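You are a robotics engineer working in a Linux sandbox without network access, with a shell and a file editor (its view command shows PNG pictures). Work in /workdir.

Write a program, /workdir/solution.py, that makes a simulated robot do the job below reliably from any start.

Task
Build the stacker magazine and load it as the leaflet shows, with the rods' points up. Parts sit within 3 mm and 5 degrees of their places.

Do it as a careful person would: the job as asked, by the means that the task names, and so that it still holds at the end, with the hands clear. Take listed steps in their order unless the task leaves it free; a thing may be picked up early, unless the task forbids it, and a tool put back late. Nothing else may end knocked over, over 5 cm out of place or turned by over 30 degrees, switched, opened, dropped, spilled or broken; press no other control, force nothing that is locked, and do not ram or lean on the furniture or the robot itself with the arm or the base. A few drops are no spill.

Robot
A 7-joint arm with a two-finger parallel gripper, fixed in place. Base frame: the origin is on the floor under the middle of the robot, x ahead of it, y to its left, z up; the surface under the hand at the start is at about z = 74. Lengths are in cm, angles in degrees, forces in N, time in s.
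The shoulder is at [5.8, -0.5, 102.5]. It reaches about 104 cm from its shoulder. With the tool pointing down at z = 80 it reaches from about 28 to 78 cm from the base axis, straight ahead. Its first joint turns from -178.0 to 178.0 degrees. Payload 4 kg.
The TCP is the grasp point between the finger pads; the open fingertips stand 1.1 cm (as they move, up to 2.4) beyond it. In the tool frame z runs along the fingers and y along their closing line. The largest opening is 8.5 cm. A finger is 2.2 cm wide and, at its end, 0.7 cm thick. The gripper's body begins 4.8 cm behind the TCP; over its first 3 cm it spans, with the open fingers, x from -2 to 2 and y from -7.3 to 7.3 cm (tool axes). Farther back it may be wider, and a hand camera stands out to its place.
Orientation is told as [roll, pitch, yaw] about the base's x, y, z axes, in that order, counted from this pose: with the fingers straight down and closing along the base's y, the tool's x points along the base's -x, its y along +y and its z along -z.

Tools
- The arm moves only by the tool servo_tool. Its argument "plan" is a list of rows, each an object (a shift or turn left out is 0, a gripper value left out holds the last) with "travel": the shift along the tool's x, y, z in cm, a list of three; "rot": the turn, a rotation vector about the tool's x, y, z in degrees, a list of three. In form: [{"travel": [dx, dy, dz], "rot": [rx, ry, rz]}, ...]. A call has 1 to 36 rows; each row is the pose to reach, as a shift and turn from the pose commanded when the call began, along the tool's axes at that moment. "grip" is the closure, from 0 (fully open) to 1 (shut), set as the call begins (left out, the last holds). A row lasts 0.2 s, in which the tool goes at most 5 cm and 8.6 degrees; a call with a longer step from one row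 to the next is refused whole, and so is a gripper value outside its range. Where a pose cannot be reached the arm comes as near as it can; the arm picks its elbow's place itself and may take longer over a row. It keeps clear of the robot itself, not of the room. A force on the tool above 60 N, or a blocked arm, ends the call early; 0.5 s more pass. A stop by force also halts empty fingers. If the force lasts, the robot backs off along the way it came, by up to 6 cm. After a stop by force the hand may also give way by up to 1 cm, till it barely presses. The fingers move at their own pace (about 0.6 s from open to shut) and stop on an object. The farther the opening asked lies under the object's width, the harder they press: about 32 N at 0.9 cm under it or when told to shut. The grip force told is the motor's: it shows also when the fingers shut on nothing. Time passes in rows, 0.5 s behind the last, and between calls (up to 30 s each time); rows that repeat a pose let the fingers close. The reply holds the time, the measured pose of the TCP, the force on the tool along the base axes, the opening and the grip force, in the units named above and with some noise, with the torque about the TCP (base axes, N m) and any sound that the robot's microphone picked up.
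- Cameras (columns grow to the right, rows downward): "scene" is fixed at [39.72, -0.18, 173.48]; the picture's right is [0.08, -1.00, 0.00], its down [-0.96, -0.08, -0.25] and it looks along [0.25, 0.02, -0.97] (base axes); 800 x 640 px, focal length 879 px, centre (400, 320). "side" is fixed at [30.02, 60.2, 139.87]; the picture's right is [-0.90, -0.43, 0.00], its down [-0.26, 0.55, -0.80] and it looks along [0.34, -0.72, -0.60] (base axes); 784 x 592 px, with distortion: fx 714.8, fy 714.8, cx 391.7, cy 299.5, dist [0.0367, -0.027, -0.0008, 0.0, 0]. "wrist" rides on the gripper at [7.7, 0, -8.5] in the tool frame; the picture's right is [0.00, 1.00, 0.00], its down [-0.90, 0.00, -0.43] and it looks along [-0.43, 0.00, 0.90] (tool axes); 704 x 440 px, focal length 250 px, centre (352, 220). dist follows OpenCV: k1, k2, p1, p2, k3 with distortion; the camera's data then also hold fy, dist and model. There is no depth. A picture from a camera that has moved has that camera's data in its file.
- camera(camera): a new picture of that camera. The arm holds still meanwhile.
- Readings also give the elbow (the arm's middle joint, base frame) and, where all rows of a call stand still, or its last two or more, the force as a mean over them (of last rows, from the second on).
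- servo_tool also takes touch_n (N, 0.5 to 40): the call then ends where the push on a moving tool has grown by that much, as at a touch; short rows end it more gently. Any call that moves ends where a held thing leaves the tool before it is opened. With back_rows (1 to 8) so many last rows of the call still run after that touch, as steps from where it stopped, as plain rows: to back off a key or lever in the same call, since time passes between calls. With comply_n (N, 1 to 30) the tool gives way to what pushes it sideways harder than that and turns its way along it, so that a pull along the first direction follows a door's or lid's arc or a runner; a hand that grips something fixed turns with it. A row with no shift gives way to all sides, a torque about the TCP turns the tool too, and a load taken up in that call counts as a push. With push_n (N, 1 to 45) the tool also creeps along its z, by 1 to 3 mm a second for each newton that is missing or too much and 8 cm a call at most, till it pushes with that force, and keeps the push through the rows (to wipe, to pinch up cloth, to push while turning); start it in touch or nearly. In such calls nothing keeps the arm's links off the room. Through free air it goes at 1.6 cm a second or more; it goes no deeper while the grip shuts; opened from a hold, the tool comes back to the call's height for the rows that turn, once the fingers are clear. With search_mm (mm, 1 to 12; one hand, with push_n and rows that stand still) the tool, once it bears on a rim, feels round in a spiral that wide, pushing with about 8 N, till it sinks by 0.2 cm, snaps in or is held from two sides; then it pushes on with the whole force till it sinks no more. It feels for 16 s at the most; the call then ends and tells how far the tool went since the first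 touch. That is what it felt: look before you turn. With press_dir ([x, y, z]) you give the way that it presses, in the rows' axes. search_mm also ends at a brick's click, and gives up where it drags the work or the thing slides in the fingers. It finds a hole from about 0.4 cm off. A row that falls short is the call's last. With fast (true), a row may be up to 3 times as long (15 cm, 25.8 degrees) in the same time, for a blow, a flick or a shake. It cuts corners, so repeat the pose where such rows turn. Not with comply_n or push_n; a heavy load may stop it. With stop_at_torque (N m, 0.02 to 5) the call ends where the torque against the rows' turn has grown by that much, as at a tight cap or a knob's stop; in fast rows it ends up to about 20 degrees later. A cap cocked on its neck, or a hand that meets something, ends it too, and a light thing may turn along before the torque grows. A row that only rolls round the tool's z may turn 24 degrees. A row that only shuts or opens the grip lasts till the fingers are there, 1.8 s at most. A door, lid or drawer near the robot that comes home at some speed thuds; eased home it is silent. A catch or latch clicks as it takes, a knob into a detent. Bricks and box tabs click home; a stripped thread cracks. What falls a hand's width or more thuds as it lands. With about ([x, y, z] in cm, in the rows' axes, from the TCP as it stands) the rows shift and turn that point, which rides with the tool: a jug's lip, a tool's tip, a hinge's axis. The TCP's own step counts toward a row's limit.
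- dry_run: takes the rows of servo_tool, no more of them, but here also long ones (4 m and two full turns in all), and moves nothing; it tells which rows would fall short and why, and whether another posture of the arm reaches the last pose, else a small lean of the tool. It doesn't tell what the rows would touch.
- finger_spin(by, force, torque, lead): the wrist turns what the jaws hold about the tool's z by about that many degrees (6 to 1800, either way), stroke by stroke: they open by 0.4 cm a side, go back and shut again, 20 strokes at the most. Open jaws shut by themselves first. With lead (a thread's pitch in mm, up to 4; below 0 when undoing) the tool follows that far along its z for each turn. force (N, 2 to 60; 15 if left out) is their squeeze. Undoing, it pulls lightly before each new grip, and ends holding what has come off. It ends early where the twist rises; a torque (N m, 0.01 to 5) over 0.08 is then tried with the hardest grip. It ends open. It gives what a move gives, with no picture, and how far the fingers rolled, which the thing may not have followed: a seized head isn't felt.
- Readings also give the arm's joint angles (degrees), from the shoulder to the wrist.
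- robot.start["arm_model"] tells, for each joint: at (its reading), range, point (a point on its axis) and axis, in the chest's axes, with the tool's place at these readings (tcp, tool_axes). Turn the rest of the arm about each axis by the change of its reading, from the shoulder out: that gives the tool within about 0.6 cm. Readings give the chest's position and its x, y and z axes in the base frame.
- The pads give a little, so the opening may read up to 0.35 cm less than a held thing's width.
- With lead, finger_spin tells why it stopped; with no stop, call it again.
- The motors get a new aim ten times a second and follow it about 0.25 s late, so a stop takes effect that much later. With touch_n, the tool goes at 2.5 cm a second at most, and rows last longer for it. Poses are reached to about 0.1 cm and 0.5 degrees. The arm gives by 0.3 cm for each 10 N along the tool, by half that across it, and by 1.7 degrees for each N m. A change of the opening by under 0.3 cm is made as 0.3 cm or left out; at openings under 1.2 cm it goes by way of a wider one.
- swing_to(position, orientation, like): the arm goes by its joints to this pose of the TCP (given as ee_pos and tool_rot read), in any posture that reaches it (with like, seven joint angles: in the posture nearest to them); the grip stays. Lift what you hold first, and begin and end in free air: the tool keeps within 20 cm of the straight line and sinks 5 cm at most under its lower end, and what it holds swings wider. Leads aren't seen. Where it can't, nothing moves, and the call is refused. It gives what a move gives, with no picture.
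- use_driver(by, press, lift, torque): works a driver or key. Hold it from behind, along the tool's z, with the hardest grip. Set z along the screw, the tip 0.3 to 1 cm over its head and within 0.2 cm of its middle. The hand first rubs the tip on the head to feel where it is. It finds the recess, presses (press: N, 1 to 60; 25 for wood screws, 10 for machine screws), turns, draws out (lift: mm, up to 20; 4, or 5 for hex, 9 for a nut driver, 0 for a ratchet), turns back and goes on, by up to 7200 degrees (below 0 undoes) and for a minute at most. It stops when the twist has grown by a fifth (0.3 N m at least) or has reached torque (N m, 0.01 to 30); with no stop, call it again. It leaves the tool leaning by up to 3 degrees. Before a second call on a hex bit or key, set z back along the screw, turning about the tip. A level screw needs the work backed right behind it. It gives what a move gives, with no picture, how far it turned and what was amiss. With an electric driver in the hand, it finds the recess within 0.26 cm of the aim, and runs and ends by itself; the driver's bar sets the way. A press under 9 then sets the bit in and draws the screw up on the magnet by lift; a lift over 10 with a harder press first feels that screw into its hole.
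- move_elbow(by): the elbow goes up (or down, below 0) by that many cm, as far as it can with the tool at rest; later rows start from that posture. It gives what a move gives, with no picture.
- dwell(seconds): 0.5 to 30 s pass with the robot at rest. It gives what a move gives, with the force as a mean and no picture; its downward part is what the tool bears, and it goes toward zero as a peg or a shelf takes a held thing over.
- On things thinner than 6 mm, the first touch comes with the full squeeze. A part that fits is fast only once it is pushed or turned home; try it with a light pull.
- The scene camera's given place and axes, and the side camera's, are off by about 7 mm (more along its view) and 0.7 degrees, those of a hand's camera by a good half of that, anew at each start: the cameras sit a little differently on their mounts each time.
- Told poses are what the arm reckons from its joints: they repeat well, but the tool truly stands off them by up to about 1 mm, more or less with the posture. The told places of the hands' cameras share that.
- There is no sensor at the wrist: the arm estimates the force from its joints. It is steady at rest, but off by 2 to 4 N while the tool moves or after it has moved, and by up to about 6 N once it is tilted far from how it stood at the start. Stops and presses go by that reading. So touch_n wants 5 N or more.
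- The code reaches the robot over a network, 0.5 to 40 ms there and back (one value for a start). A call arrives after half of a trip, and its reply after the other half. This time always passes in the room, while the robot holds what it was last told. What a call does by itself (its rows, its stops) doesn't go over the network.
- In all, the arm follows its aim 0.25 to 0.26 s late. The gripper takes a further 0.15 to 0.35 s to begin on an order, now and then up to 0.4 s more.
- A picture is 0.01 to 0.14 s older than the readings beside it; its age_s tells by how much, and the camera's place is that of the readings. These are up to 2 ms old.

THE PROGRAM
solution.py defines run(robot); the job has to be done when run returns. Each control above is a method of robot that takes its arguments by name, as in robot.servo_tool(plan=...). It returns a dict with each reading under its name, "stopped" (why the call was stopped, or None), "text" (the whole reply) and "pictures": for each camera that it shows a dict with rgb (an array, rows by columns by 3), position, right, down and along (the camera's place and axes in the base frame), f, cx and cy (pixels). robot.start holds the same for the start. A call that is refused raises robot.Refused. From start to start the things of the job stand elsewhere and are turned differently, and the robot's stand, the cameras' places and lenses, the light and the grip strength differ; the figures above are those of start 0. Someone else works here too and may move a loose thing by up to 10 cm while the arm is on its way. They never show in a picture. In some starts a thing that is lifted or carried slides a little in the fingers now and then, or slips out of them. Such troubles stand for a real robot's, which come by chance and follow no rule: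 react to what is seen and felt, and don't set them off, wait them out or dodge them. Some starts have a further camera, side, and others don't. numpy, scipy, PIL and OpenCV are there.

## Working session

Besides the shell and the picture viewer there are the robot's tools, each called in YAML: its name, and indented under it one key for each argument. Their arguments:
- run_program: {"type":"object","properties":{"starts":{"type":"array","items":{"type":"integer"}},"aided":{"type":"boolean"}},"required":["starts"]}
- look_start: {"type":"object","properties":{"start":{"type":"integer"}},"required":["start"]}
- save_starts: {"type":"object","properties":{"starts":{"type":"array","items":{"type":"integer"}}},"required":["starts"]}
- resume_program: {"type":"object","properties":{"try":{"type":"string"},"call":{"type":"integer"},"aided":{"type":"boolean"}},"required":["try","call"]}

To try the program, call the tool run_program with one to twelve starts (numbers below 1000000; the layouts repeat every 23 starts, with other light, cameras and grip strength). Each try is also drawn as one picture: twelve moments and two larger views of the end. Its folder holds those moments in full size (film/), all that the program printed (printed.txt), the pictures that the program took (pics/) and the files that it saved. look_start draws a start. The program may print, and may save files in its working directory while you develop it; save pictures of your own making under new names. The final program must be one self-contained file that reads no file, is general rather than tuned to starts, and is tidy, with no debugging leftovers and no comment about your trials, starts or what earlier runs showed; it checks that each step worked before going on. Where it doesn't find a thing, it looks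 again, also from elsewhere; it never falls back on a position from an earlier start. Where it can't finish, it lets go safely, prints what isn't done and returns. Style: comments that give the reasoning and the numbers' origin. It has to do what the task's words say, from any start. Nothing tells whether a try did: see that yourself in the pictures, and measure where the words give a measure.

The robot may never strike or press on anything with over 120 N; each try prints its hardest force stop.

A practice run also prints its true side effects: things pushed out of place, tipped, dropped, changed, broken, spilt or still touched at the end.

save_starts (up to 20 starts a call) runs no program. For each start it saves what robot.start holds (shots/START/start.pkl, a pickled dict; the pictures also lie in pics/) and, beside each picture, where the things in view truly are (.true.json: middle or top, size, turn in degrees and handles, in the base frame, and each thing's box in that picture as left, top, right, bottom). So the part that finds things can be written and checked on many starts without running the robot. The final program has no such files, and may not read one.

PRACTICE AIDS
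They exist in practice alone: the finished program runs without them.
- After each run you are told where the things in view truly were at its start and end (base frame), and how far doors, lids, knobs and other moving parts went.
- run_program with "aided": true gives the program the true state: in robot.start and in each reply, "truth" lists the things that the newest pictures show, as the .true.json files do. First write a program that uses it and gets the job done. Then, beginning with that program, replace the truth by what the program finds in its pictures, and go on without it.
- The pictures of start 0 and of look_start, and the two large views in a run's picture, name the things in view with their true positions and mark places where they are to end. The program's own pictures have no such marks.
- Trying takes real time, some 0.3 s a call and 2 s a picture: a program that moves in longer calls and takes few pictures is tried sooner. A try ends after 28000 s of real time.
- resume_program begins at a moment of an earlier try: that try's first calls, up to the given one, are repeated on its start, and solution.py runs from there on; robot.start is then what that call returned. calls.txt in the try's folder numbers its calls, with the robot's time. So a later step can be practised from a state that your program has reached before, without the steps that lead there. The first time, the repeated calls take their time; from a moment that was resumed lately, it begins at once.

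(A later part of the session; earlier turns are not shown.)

View /workdir/tmp/m0.png

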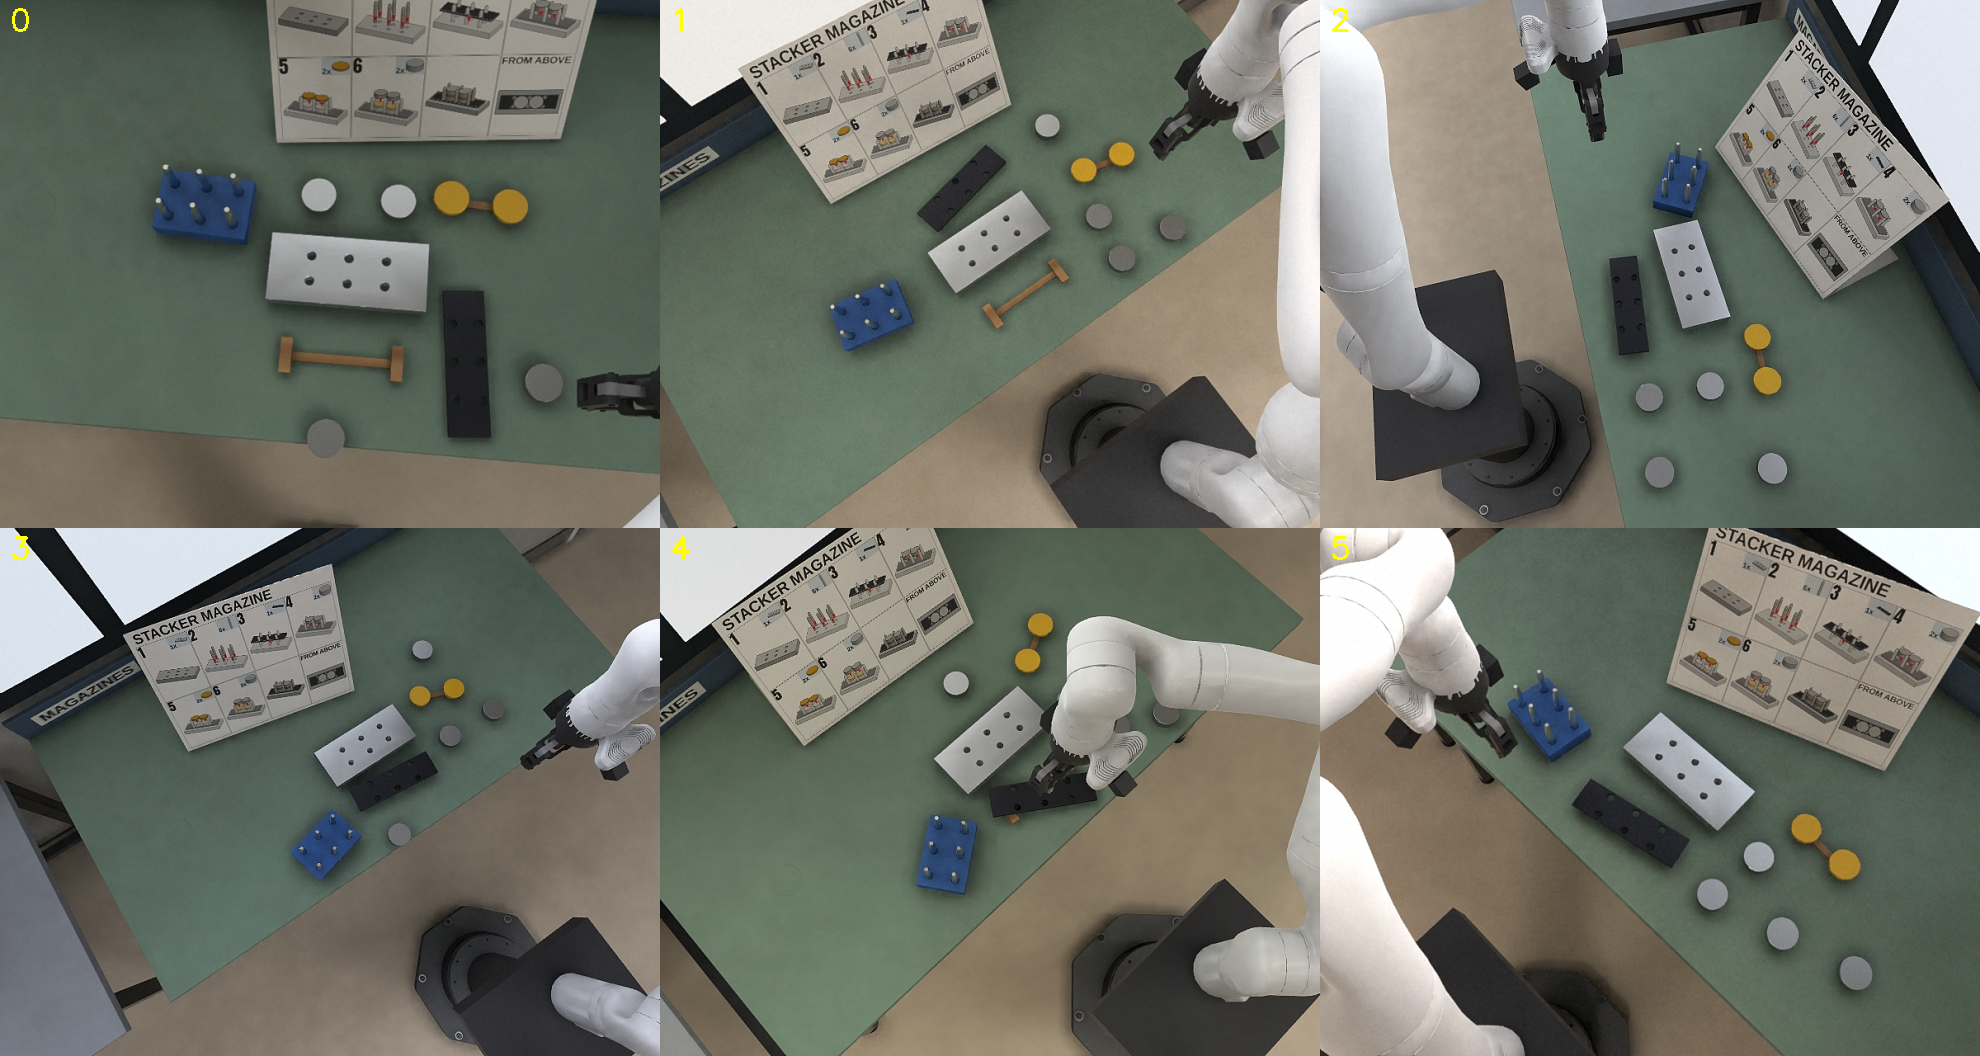

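View /workdir/tmp/m1.png

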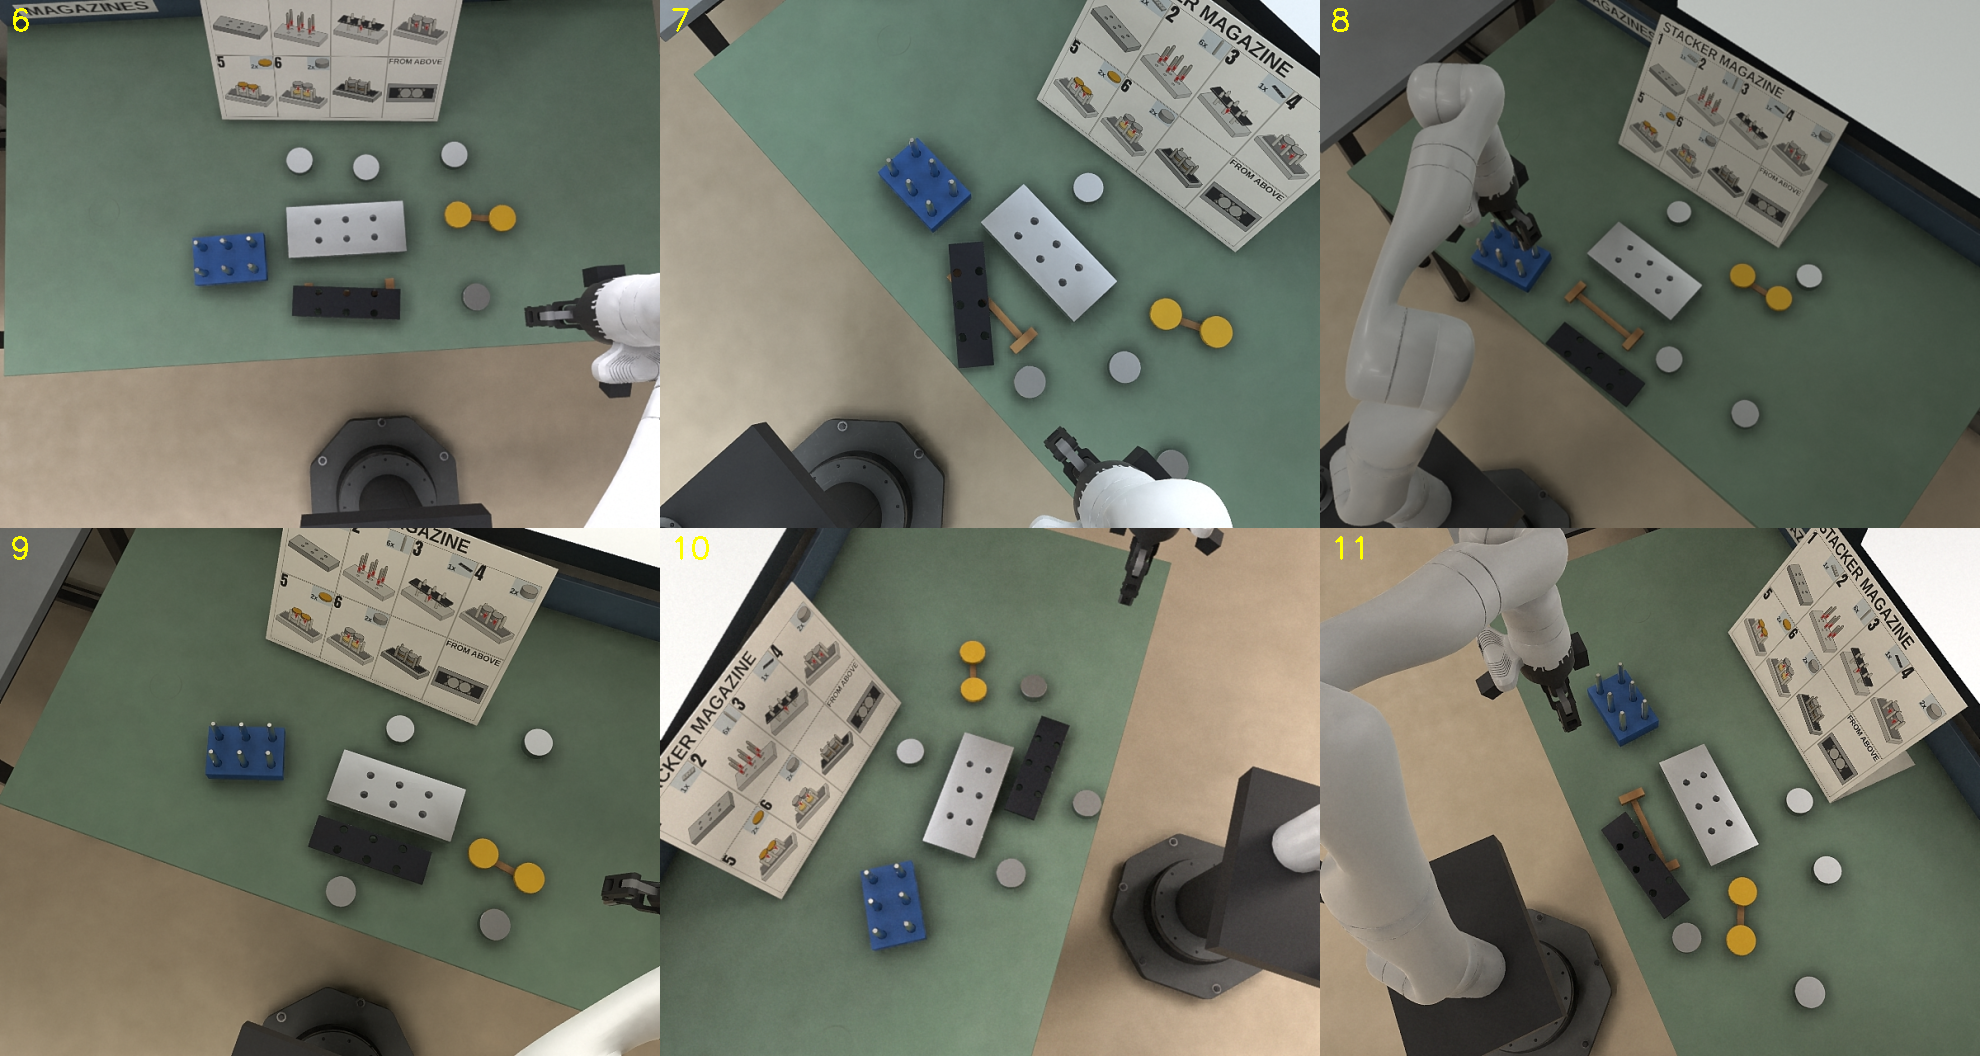

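View /workdir/tmp/m2.png

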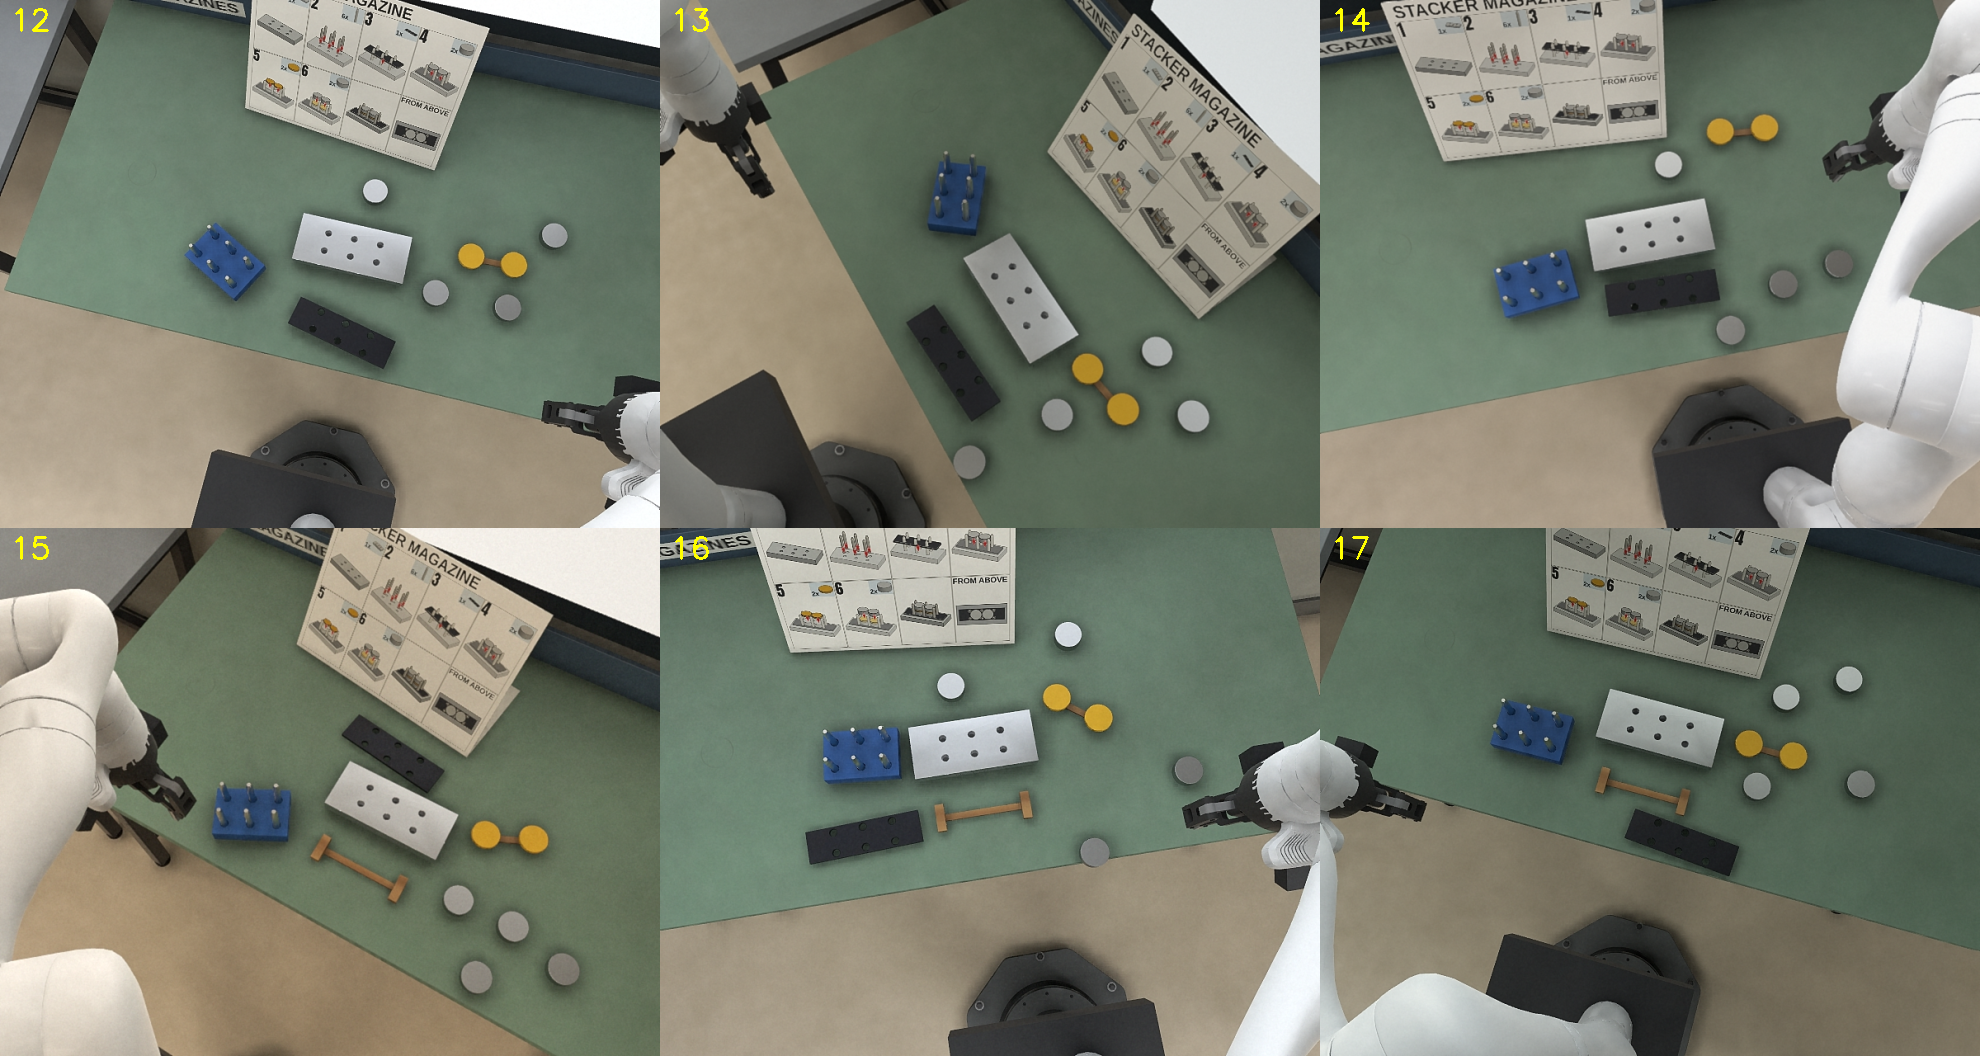

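View /workdir/tmp/m3.png

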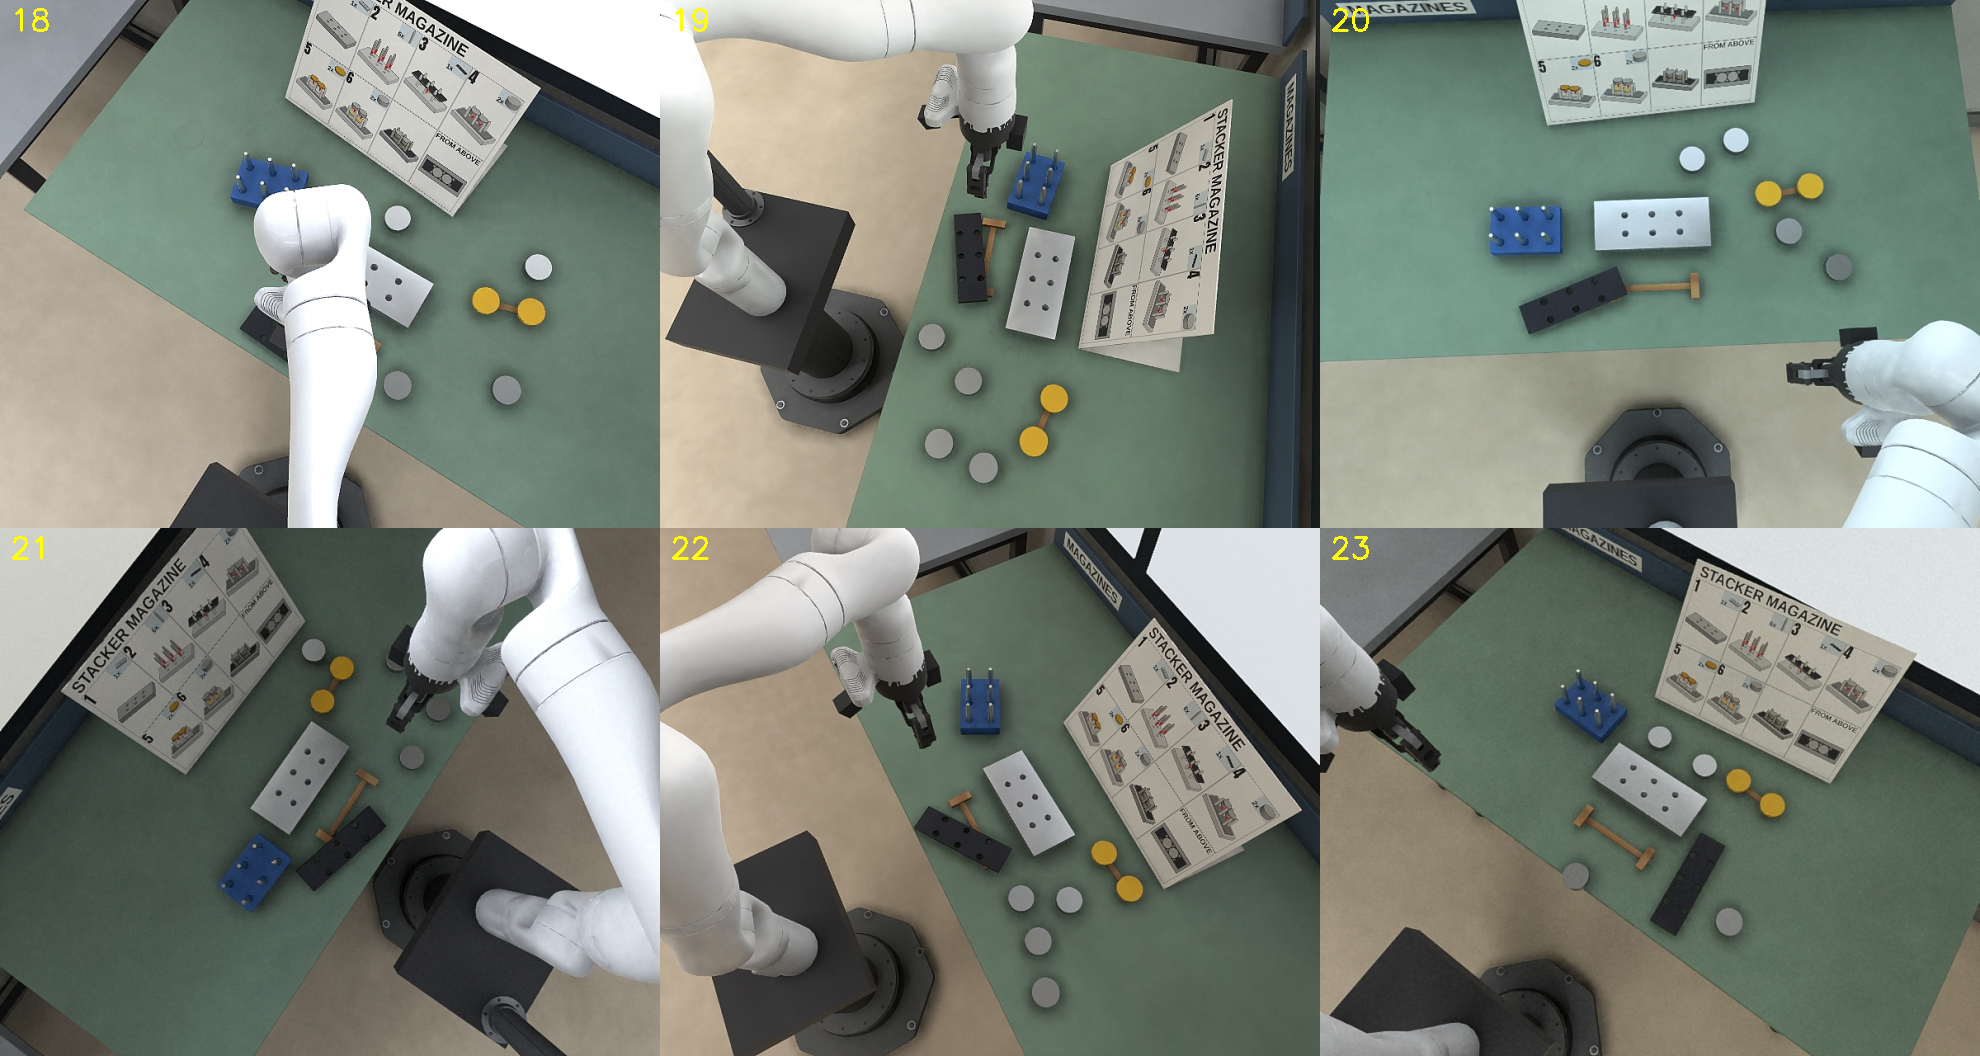

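```bash
cd /workdir; cat > tmp/t.py <<'E'
import json,glob
def T(i):
    out=[]
    for f in sorted(glob.glob(f'shots/{i}/pics/*.true.json')):
        for t in json.load(open(f))['things']:
            if not any(o['name']==t['name'] and o['centre']==t['centre'] for o in out): out.append(t)
    return out
if __name__=='__main__':
  import numpy as np
  for i in list(range(25))+[26,27,30]:
    th=T(i)
    r=[t for t in th if t['name']=='guide rod']
    p=[t for t in th if t['name']=='lift plate'][0]
    pr=[t for t in th if t['name']=='plate rest']
    print(i,'rods',len(r),np.round(np.mean([t['centre'] for t in r],0),1),r[0]['yaw'],'PL',p['centre'],p['size'],p['yaw'],p['tilt'],'rest',pr and (pr[0]['centre'],pr[0]['yaw']))
    print('     slugs',[tuple(t['centre'][:2]) for t in th if t['name']=='sawn slug'],'discs',[tuple(t['centre'][:2]) for t in th if t['name']=='spacer disc'], {(t['name'],tuple(t['size']),t['tilt']) for t in th if t['name'] in('sawn slug','spacer disc','guide rod')}-{('guide rod',(1.2,1.2,8.6),0),('sawn slug',(5,5,2),0),('spacer disc',(5,5,.8),0)},{t['name'] for t in th}-{'guide rod','sawn slug','spacer disc','lift plate','plate rest','pad rest'})
E
python3 tmp/t.py
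```

```text
0 rods 6 [72.5 21.  78.9] -93.0 PL [53.6, -17.0, 74.4] [20.0, 5.7, 0.8] -176.0 0 rest ([52.5, 0.0, 74.6], -90.0)
     slugs [(75.6, 5.0), (75.6, -6.4), (41.9, 1.2), (51.5, -27.2)] discs [(76.8, -13.9), (76.1, -22.3)] set() set()
1 rods 6 [60.4 31.  78.9] -101.0 PL [72.2, 2.8, 74.4] [20.0, 5.7, 0.8] -78.0 0 rest ([47.5, 5.0, 74.6], -90.0)
     slugs [(42.4, -13.8), (41.6, -25.6), (51.5, -15.3), (72.8, -18.6)] discs [(60.9, -18.7), (59.3, -27.0)] set() {'magazine base'}
2 rods 6 [58.6 30.8 78.9] -122.0 PL [41.0, 6.9, 75.6] [20.0, 5.7, 0.8] -97.0 0 rest []
     slugs [(40.4, -11.7), (51.7, -12.5), (38.9, -24.3), (57.8, -28.6)] discs [(63.1, -5.9), (62.1, -14.2)] set() {'rod block', 'magazine base'}
3 rods 6 [60.3 25.2 78.9] -77.0 PL [63.9, 4.5, 75.6] [20.0, 5.7, 0.8] -96.0 0 rest ([63.9, 4.5, 74.6], -96.0)
     slugs [(53.2, 10.5), (65.5, -12.8), (87.1, -20.6), (65.2, -25.5)] discs [(77.5, -12.9), (74.7, -20.7)] set() {'magazine base'}
4 rods 6 [54.  21.3 78.9] -53.0 PL [50.5, 0.5, 75.1] [20.0, 5.7, 0.8] -122.0 4 rest ([52.5, 0.0, 74.6], -90.0)
     slugs [(60.3, -16.3), (78.1, -2.7), (45.9, -28.3), (50.5, -19.4)] discs [(72.1, -16.4), (76.1, -23.8)] set() {'rod block', 'magazine base'}
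5 rods 6 [49.9 34.7 78.9] -98.0 PL [46.0, 10.7, 75.6] [20.0, 5.7, 0.8] -79.0 0 rest []
     slugs [(46.4, -7.3), (52.5, -31.2), (56.3, -8.7), (49.4, -19.3)] discs [(65.5, -11.3), (65.0, -19.6)] set() {'rod block', 'magazine base'}
6 rods 6 [65.1 32.  78.9] -89.0 PL [55.9, 10.8, 75.6] [20.0, 5.7, 0.8] 85.0 0 rest ([57.5, 10.0, 74.6], -90.0)
     slugs [(81.4, 5.4), (83.4, 18.0), (55.5, -13.4), (82.9, -11.6)] discs [(71.2, -11.4), (70.0, -19.7)] set() {'magazine base'}
7 rods 6 [62.3 32.1 78.9] -89.0 PL [54.6, 12.3, 75.2] [20.0, 5.7, 0.8] 53.0 5 rest ([57.0, 9.9, 74.6], -91.0)
     slugs [(53.2, -3.1), (81.9, 13.4), (65.8, -11.5), (60.5, -27.2)] discs [(76.5, -10.0), (80.4, -17.4)] set() {'magazine base'}
8 rods 6 [49.4 22.1 78.9] -79.0 PL [44.2, -5.2, 74.4] [20.0, 5.7, 0.8] 93.0 0 rest ([52.5, 0.0, 74.6], -90.0)
     slugs [(54.8, -32.8), (79.4, 3.3), (85.0, -25.6), (53.6, -15.6)] discs [(76.5, -15.5), (77.2, -23.9)] set() {'rod block', 'magazine base'}
9 rods 6 [58.2 37.  78.9] -72.0 PL [49.2, 11.3, 75.6] [20.0, 5.7, 0.8] -89.0 0 rest ([49.2, 11.3, 74.6], -89.0)
     slugs [(71.4, 13.0), (41.0, 13.7), (77.0, -10.7), (44.2, -11.7)] discs [(54.8, -6.8), (53.4, -15.1)] set() {'magazine base'}
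10 rods 6 [70.1 32.8 78.9] -59.0 PL [54.4, 0.8, 75.6] [20.0, 5.7, 0.8] -93.0 0 rest ([54.4, 0.8, 74.6], -93.0)
     slugs [(53.0, 21.3), (77.6, 5.7), (44.0, 4.8), (60.1, -14.9)] discs [(70.9, -10.5), (73.9, -18.3)] set() set()
11 rods 6 [48.4 35.1 78.9] -84.0 PL [39.2, 4.6, 75.4] [20.0, 5.7, 0.8] -80.0 12 rest ([42.5, 10.0, 74.6], -90.0)
     slugs [(40.4, -10.2), (70.4, 3.4), (68.4, -10.1), (55.1, -26.7)] discs [(52.9, -7.2), (48.7, -14.5)] set() {'rod block', 'magazine base'}
12 rods 6 [51.2 28.6 78.9] -118.0 PL [43.0, 3.3, 75.6] [20.0, 5.7, 0.8] -102.0 0 rest []
     slugs [(72.3, 3.1), (55.0, -26.6), (54.6, -12.6), (71.4, -33.3)] discs [(63.4, -18.0), (63.7, -26.4)] set() set()
13 rods 6 [60.  32.5 78.9] -129.0 PL [44.1, 6.2, 75.6] [20.0, 5.7, 0.8] -86.0 0 rest []
     slugs [(72.6, -21.4), (38.5, -9.2), (54.1, -10.0), (74.0, -9.9)] discs [(62.5, -6.4), (63.7, -14.7)] set() {'rod block'}
14 rods 6 [49.5 36.4 78.9] -85.0 PL [43.8, 14.8, 75.6] [20.0, 5.7, 0.8] -92.0 0 rest ([43.8, 14.8, 74.6], -92.0)
     slugs [(67.1, 9.1), (35.1, 4.3), (43.1, -17.4), (41.3, -6.7)] discs [(71.8, -1.7), (71.0, -10.1)] set() {'magazine base'}
15 rods 6 [56.6 26.3 78.9] -63.0 PL [80.8, 10.3, 74.4] [20.0, 5.7, 0.8] -99.0 0 rest ([57.5, 5.0, 74.6], -90.0)
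     slugs [(60.5, -12.4), (58.4, -31.8), (50.4, -20.1), (60.9, -22.1)] discs [(73.6, -11.7), (77.0, -19.4)] set() {'rod block'}
16 rods 6 [65.7 29.8 78.9] -95.0 PL [51.3, 31.3, 74.4] [20.0, 5.7, 0.8] -87.0 0 rest ([52.5, 10.0, 74.6], -90.0)
     slugs [(82.9, -10.7), (76.2, 12.3), (42.3, -7.8), (54.0, -27.0)] discs [(71.1, -6.4), (66.0, -13.1)] set() set()
17 rods 6 [52.6 27.6 78.9] -89.0 PL [40.4, -4.3, 74.4] [20.0, 5.7, 0.8] -95.0 0 rest []
     slugs [(59.3, -32.9), (71.8, -16.1), (53.8, -14.8), (78.4, -26.6)] discs [(61.2, -11.5), (61.1, -19.9)] set() {'rod block'}
18 rods 6 [64.8 40.5 78.9] -73.0 PL [41.1, 20.2, 74.4] [20.0, 5.7, 0.8] 87.0 0 rest ([47.5, 15.0, 74.6], -90.0)
     slugs [(45.0, 0.5), (77.5, -11.0), (54.4, -16.3), (72.2, 16.2)] discs [(66.8, -5.7), (69.3, -13.7)] set() {'rod block', 'magazine base'}
19 rods 6 [54.  36.5 78.9] -95.0 PL [44.3, 17.3, 75.1] [20.0, 5.7, 0.8] -72.0 4 rest ([47.7, 18.3, 74.6], -86.0)
     slugs [(41.5, -0.7), (56.6, -20.8), (48.0, -18.9), (50.3, -7.1)] discs [(66.3, -6.4), (64.2, -14.6)] set() {'rod block', 'magazine base'}
20 rods 6 [64.1 24.1 78.9] -91.0 PL [50.5, 15.5, 75.1] [20.0, 5.7, 0.8] 110.0 4 rest ([52.5, 0.0, 74.6], -90.0)
     slugs [(62.2, -26.1), (54.9, -35.1), (77.4, -8.3), (80.9, -17.2)] discs [(69.8, -22.7), (71.0, -31.1)] set() {'magazine base'}
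21 rods 6 [51.1 21.  78.9] -93.0 PL [39.4, 7.3, 75.3] [20.0, 5.7, 0.8] 76.0 18 rest ([43.1, -0.3, 74.6], -89.0)
     slugs [(51.9, -32.7), (37.9, -16.5), (38.9, -28.4), (67.9, -24.2)] discs [(59.9, -16.0), (60.7, -24.3)] set() {'magazine base'}
22 rods 6 [61.8 30.8 78.9] -118.0 PL [44.0, 4.5, 75.1] [20.0, 5.7, 0.8] 123.0 4 rest ([47.5, 5.0, 74.6], -90.0)
     slugs [(48.5, -11.9), (56.5, -16.5), (47.4, -20.3), (44.2, -28.6)] discs [(67.6, -11.8), (68.0, -20.1)] set() {'rod block', 'magazine base'}
23 rods 6 [72.5 21.  78.9] -93.0 PL [53.6, -17.0, 74.4] [20.0, 5.7, 0.8] -176.0 0 rest ([52.5, 0.0, 74.6], -90.0)
     slugs [(75.6, 5.0), (75.6, -6.4), (41.9, 1.2), (51.5, -27.2)] discs [(76.8, -13.9), (76.1, -22.3)] set() set()
24 rods 6 [60.4 31.  78.9] -101.0 PL [72.2, 2.9, 74.4] [20.0, 5.7, 0.8] -78.0 0 rest []
     slugs [(42.4, -13.8), (41.6, -25.6), (51.5, -15.3), (72.8, -18.6)] discs [(60.9, -18.7), (59.3, -27.0)] set() set()
26 rods 6 [60.3 25.2 78.9] -77.0 PL [63.9, 4.5, 75.6] [20.0, 5.7, 0.8] -96.0 0 rest []
     slugs [(53.2, 10.5), (65.5, -12.8), (87.1, -20.6), (65.2, -25.5)] discs [(77.5, -12.9), (74.7, -20.7)] set() {'rod block'}
27 rods 6 [54.  21.3 78.9] -53.0 PL [50.5, 0.5, 75.1] [20.0, 5.7, 0.8] -122.0 4 rest ([52.5, 0.0, 74.6], -90.0)
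     slugs [(60.3, -16.3), (78.1, -2.7), (45.9, -28.3), (50.5, -19.4)] discs [(72.1, -16.4), (76.1, -23.8)] set() {'magazine base'}
30 rods 6 [62.3 32.1 78.9] -89.0 PL [54.6, 12.3, 75.2] [20.0, 5.7, 0.8] 53.0 5 rest ([57.0, 9.9, 74.6], -91.0)
     slugs [(53.2, -3.1), (81.9, 13.4), (65.8, -11.5), (60.5, -27.2)] discs [(76.5, -10.0), (80.4, -17.4)] set() set()
```

```bash
cd /workdir; cat > tmp/t2.py <<'E'
import sys; sys.path.insert(0,'tmp')
from t import T
for i in range(40):
    for t in T(i):
        if t['name'] in('magazine base','rod block'): print(i,{k:v for k,v in t.items() if k!='box'})
E
python3 tmp/t2.py; python3 -c "
import cv2
a=cv2.imread('shots/5/pics/000_scene.png')[0:300,400:800]
b=cv2.imread('shots/0/pics/000_scene.png')[0:180,320:730]
cv2.imwrite('tmp/l1.png',cv2.resize(a,None,fx=4,fy=4,interpolation=cv2.INTER_CUBIC))
cv2.imwrite('tmp/l2.png',cv2.resize(b,None,fx=4,fy=4,interpolation=cv2.INTER_CUBIC))
"
```

```text
1 {'name': 'magazine base', 'centre': [59.5, 5.0, 75.3], 'size': [22.0, 9.6, 2.6], 'yaw': -90.0, 'tilt': 0, 'foot_top_z': [74.0, 76.6]}
2 {'name': 'rod block', 'centre': [58.6, 30.8, 75.5], 'size': [13.2, 8.8, 3.0], 'yaw': -122.0, 'tilt': 0, 'foot_top_z': [74.0, 77.0]}
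2 {'name': 'magazine base', 'centre': [54.5, 10.0, 75.3], 'size': [22.0, 9.6, 2.6], 'yaw': -90.0, 'tilt': 0, 'foot_top_z': [74.0, 76.6]}
3 {'name': 'magazine base', 'centre': [74.5, 5.0, 75.3], 'size': [22.0, 9.6, 2.6], 'yaw': -90.0, 'tilt': 0, 'foot_top_z': [74.0, 76.6]}
4 {'name': 'magazine base', 'centre': [64.5, 0.0, 75.3], 'size': [22.0, 9.6, 2.6], 'yaw': -90.0, 'tilt': 0, 'foot_top_z': [74.0, 76.6]}
4 {'name': 'rod block', 'centre': [54.0, 21.3, 75.5], 'size': [13.2, 8.8, 3.0], 'yaw': -53.0, 'tilt': 0, 'foot_top_z': [74.0, 77.0]}
5 {'name': 'rod block', 'centre': [49.9, 34.7, 75.5], 'size': [13.2, 8.8, 3.0], 'yaw': -98.0, 'tilt': 0, 'foot_top_z': [74.0, 77.0]}
5 {'name': 'magazine base', 'centre': [59.5, 10.0, 75.3], 'size': [22.0, 9.6, 2.6], 'yaw': -90.0, 'tilt': 0, 'foot_top_z': [74.0, 76.6]}
6 {'name': 'magazine base', 'centre': [69.5, 10.0, 75.3], 'size': [22.0, 9.6, 2.6], 'yaw': -90.0, 'tilt': 0, 'foot_top_z': [74.0, 76.6]}
7 {'name': 'magazine base', 'centre': [69.5, 10.0, 75.3], 'size': [22.0, 9.6, 2.6], 'yaw': -90.0, 'tilt': 0, 'foot_top_z': [74.0, 76.6]}
8 {'name': 'rod block', 'centre': [49.4, 22.2, 75.5], 'size': [13.2, 8.8, 3.0], 'yaw': -79.0, 'tilt': 0, 'foot_top_z': [74.0, 77.0]}
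8 {'name': 'magazine base', 'centre': [64.5, 0.0, 75.3], 'size': [22.0, 9.6, 2.6], 'yaw': -90.0, 'tilt': 0, 'foot_top_z': [74.0, 76.6]}
9 {'name': 'magazine base', 'centre': [59.5, 10.0, 75.3], 'size': [22.0, 9.6, 2.6], 'yaw': -90.0, 'tilt': 0, 'foot_top_z': [74.0, 76.6]}
11 {'name': 'rod block', 'centre': [48.4, 35.1, 75.5], 'size': [13.2, 8.8, 3.0], 'yaw': -84.0, 'tilt': 0, 'foot_top_z': [74.0, 77.0]}
11 {'name': 'magazine base', 'centre': [54.5, 10.0, 75.3], 'size': [22.0, 9.6, 2.6], 'yaw': -90.0, 'tilt': 0, 'foot_top_z': [74.0, 76.6]}
13 {'name': 'rod block', 'centre': [60.0, 32.5, 75.5], 'size': [13.2, 8.8, 3.0], 'yaw': -129.0, 'tilt': 0, 'foot_top_z': [74.0, 77.0]}
14 {'name': 'magazine base', 'centre': [54.5, 15.0, 75.3], 'size': [22.0, 9.6, 2.6], 'yaw': -90.0, 'tilt': 0, 'foot_top_z': [74.0, 76.6]}
15 {'name': 'rod block', 'centre': [56.7, 26.3, 75.5], 'size': [13.2, 8.8, 3.0], 'yaw': -63.0, 'tilt': 0, 'foot_top_z': [74.0, 77.0]}
17 {'name': 'rod block', 'centre': [52.6, 27.5, 75.5], 'size': [13.2, 8.8, 3.0], 'yaw': -89.0, 'tilt': 0, 'foot_top_z': [74.0, 77.0]}
18 {'name': 'magazine base', 'centre': [59.5, 15.0, 75.3], 'size': [22.0, 9.6, 2.6], 'yaw': -90.0, 'tilt': 0, 'foot_top_z': [74.0, 76.6]}
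18 {'name': 'rod block', 'centre': [64.8, 40.5, 75.5], 'size': [13.2, 8.8, 3.0], 'yaw': -73.0, 'tilt': 0, 'foot_top_z': [74.0, 77.0]}
19 {'name': 'magazine base', 'centre': [59.5, 15.0, 75.3], 'size': [22.0, 9.6, 2.6], 'yaw': -90.0, 'tilt': 0, 'foot_top_z': [74.0, 76.6]}
19 {'name': 'rod block', 'centre': [54.0, 36.5, 75.5], 'size': [13.2, 8.8, 3.0], 'yaw': -95.0, 'tilt': 0, 'foot_top_z': [74.0, 77.0]}
20 {'name': 'magazine base', 'centre': [64.5, 0.0, 75.3], 'size': [22.0, 9.6, 2.6], 'yaw': -90.0, 'tilt': 0, 'foot_top_z': [74.0, 76.6]}
21 {'name': 'magazine base', 'centre': [54.5, 0.0, 75.3], 'size': [22.0, 9.6, 2.6], 'yaw': -90.0, 'tilt': 0, 'foot_top_z': [74.0, 76.6]}
22 {'name': 'magazine base', 'centre': [59.5, 5.0, 75.3], 'size': [22.0, 9.6, 2.6], 'yaw': -90.0, 'tilt': 0, 'foot_top_z': [74.0, 76.6]}
22 {'name': 'rod block', 'centre': [61.8, 30.8, 75.5], 'size': [13.2, 8.8, 3.0], 'yaw': -118.0, 'tilt': 0, 'foot_top_z': [74.0, 77.0]}
25 {'name': 'rod block', 'centre': [58.6, 30.9, 75.5], 'size': [13.2, 8.8, 3.0], 'yaw': -122.0, 'tilt': 0, 'foot_top_z': [74.0, 77.0]}
25 {'name': 'magazine base', 'centre': [54.5, 10.0, 75.3], 'size': [22.0, 9.6, 2.6], 'yaw': -90.0, 'tilt': 0, 'foot_top_z': [74.0, 76.6]}
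26 {'name': 'rod block', 'centre': [60.3, 25.2, 75.5], 'size': [13.2, 8.8, 3.0], 'yaw': -77.0, 'tilt': 0, 'foot_top_z': [74.0, 77.0]}
27 {'name': 'magazine base', 'centre': [64.5, 0.0, 75.3], 'size': [22.0, 9.6, 2.6], 'yaw': -90.0, 'tilt': 0, 'foot_top_z': [74.0, 76.6]}
28 {'name': 'rod block', 'centre': [49.9, 34.7, 75.5], 'size': [13.2, 8.8, 3.0], 'yaw': -98.0, 'tilt': 0, 'foot_top_z': [74.0, 77.0]}
28 {'name': 'magazine base', 'centre': [59.5, 10.0, 75.3], 'size': [22.0, 9.6, 2.6], 'yaw': -90.0, 'tilt': 0, 'foot_top_z': [74.0, 76.6]}
29 {'name': 'magazine base', 'centre': [69.5, 10.0, 75.3], 'size': [22.0, 9.6, 2.6], 'yaw': -90.0, 'tilt': 0, 'foot_top_z': [74.0, 76.6]}
29 {'name': 'rod block', 'centre': [65.1, 32.0, 75.5], 'size': [13.2, 8.8, 3.0], 'yaw': -89.0, 'tilt': 0, 'foot_top_z': [74.0, 77.0]}
31 {'name': 'rod block', 'centre': [49.4, 22.2, 75.5], 'size': [13.2, 8.8, 3.0], 'yaw': -79.0, 'tilt': 0, 'foot_top_z': [74.0, 77.0]}
32 {'name': 'rod block', 'centre': [58.2, 37.0, 75.5], 'size': [13.2, 8.8, 3.0], 'yaw': -72.0, 'tilt': 0, 'foot_top_z': [74.0, 77.0]}
32 {'name': 'magazine base', 'centre': [59.5, 10.0, 75.3], 'size': [22.0, 9.6, 2.6], 'yaw': -90.0, 'tilt': 0, 'foot_top_z': [74.0, 76.6]}
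34 {'name': 'magazine base', 'centre': [54.5, 10.0, 75.3], 'size': [22.0, 9.6, 2.6], 'yaw': -90.0, 'tilt': 0, 'foot_top_z': [74.0, 76.6]}
34 {'name': 'rod block', 'centre': [48.4, 35.1, 75.5], 'size': [13.2, 8.8, 3.0], 'yaw': -84.0, 'tilt': 0, 'foot_top_z': [74.0, 77.0]}
35 {'name': 'rod block', 'centre': [51.3, 28.6, 75.5], 'size': [13.2, 8.8, 3.0], 'yaw': -118.0, 'tilt': 0, 'foot_top_z': [74.0, 77.0]}
35 {'name': 'magazine base', 'centre': [59.5, 5.0, 75.3], 'size': [22.0, 9.6, 2.6], 'yaw': -90.0, 'tilt': 0, 'foot_top_z': [74.0, 76.6]}
36 {'name': 'magazine base', 'centre': [59.5, 10.0, 75.3], 'size': [22.0, 9.6, 2.6], 'yaw': -90.0, 'tilt': 0, 'foot_top_z': [74.0, 76.6]}
36 {'name': 'rod block', 'centre': [60.0, 32.5, 75.5], 'size': [13.2, 8.8, 3.0], 'yaw': -129.0, 'tilt': 0, 'foot_top_z': [74.0, 77.0]}
37 {'name': 'rod block', 'centre': [49.5, 36.4, 75.5], 'size': [13.2, 8.8, 3.0], 'yaw': -85.0, 'tilt': 0, 'foot_top_z': [74.0, 77.0]}
37 {'name': 'magazine base', 'centre': [54.5, 15.0, 75.3], 'size': [22.0, 9.6, 2.6], 'yaw': -90.0, 'tilt': 0, 'foot_top_z': [74.0, 76.6]}
38 {'name': 'rod block', 'centre': [56.7, 26.3, 75.5], 'size': [13.2, 8.8, 3.0], 'yaw': -63.0, 'tilt': 0, 'foot_top_z': [74.0, 77.0]}
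```

View /workdir/tmp/l1.png

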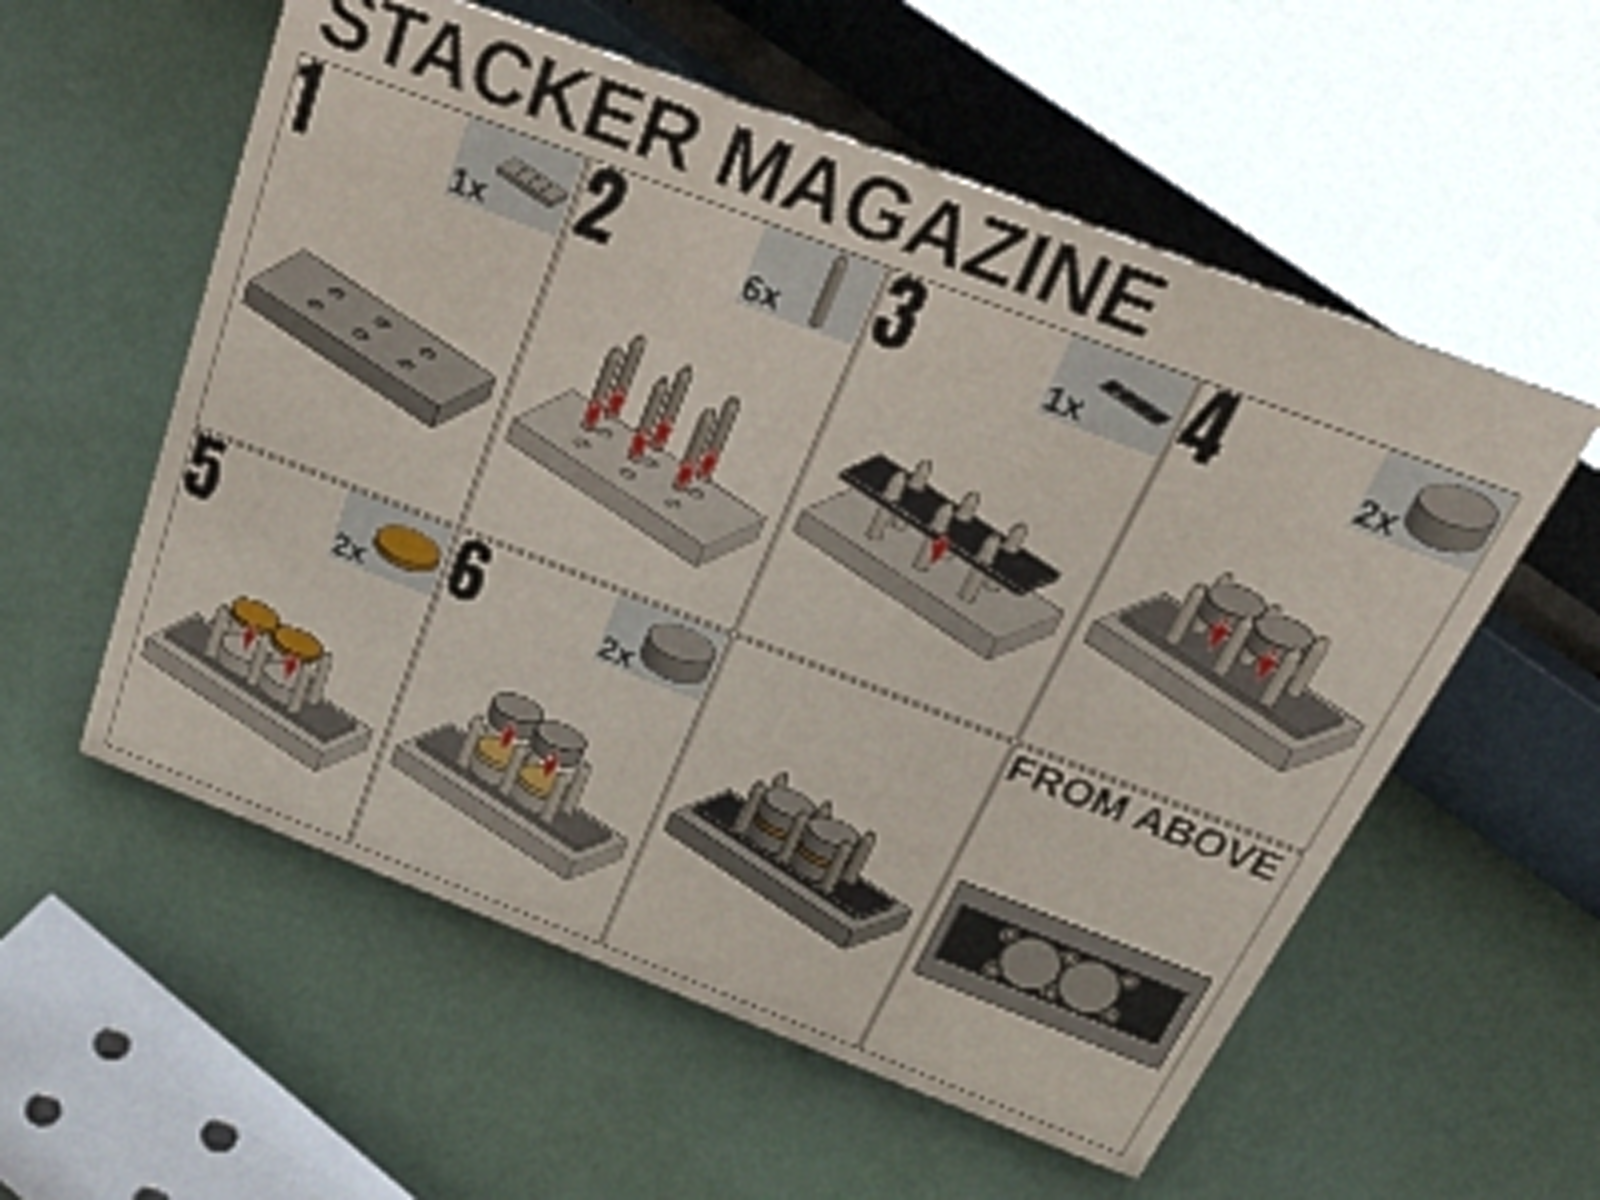

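look_start:
  start: 21

```text
t: 0.0
ee_pos: [43.08, -15.88, 108.33]
tool_rot: [-0.1, 0.1, 0.0]
contact_force: [0.0, 0.0, 0.0]
torque: [0.0, 0.0, 0.0]
gripper_width: 8.5
gripper_force: 0.1
joint angles: [-1.6, 13.0, 28.2, 86.0, -6.1, 82.6, -150.1]
elbow: [15.8, -0.91, 143.4]
chest position: [0.01, -0.0, 102.47]
chest axes: [[1.0, 0.0004, 0.0], [-0.0004, 1.0, 0.0], [0.0, 0.0, 1.0]]
pictures: runs/003_start21/pics/000_scene.png, runs/003_start21/pics/000_wrist.png, runs/003_start21/pics/000_side.png
```

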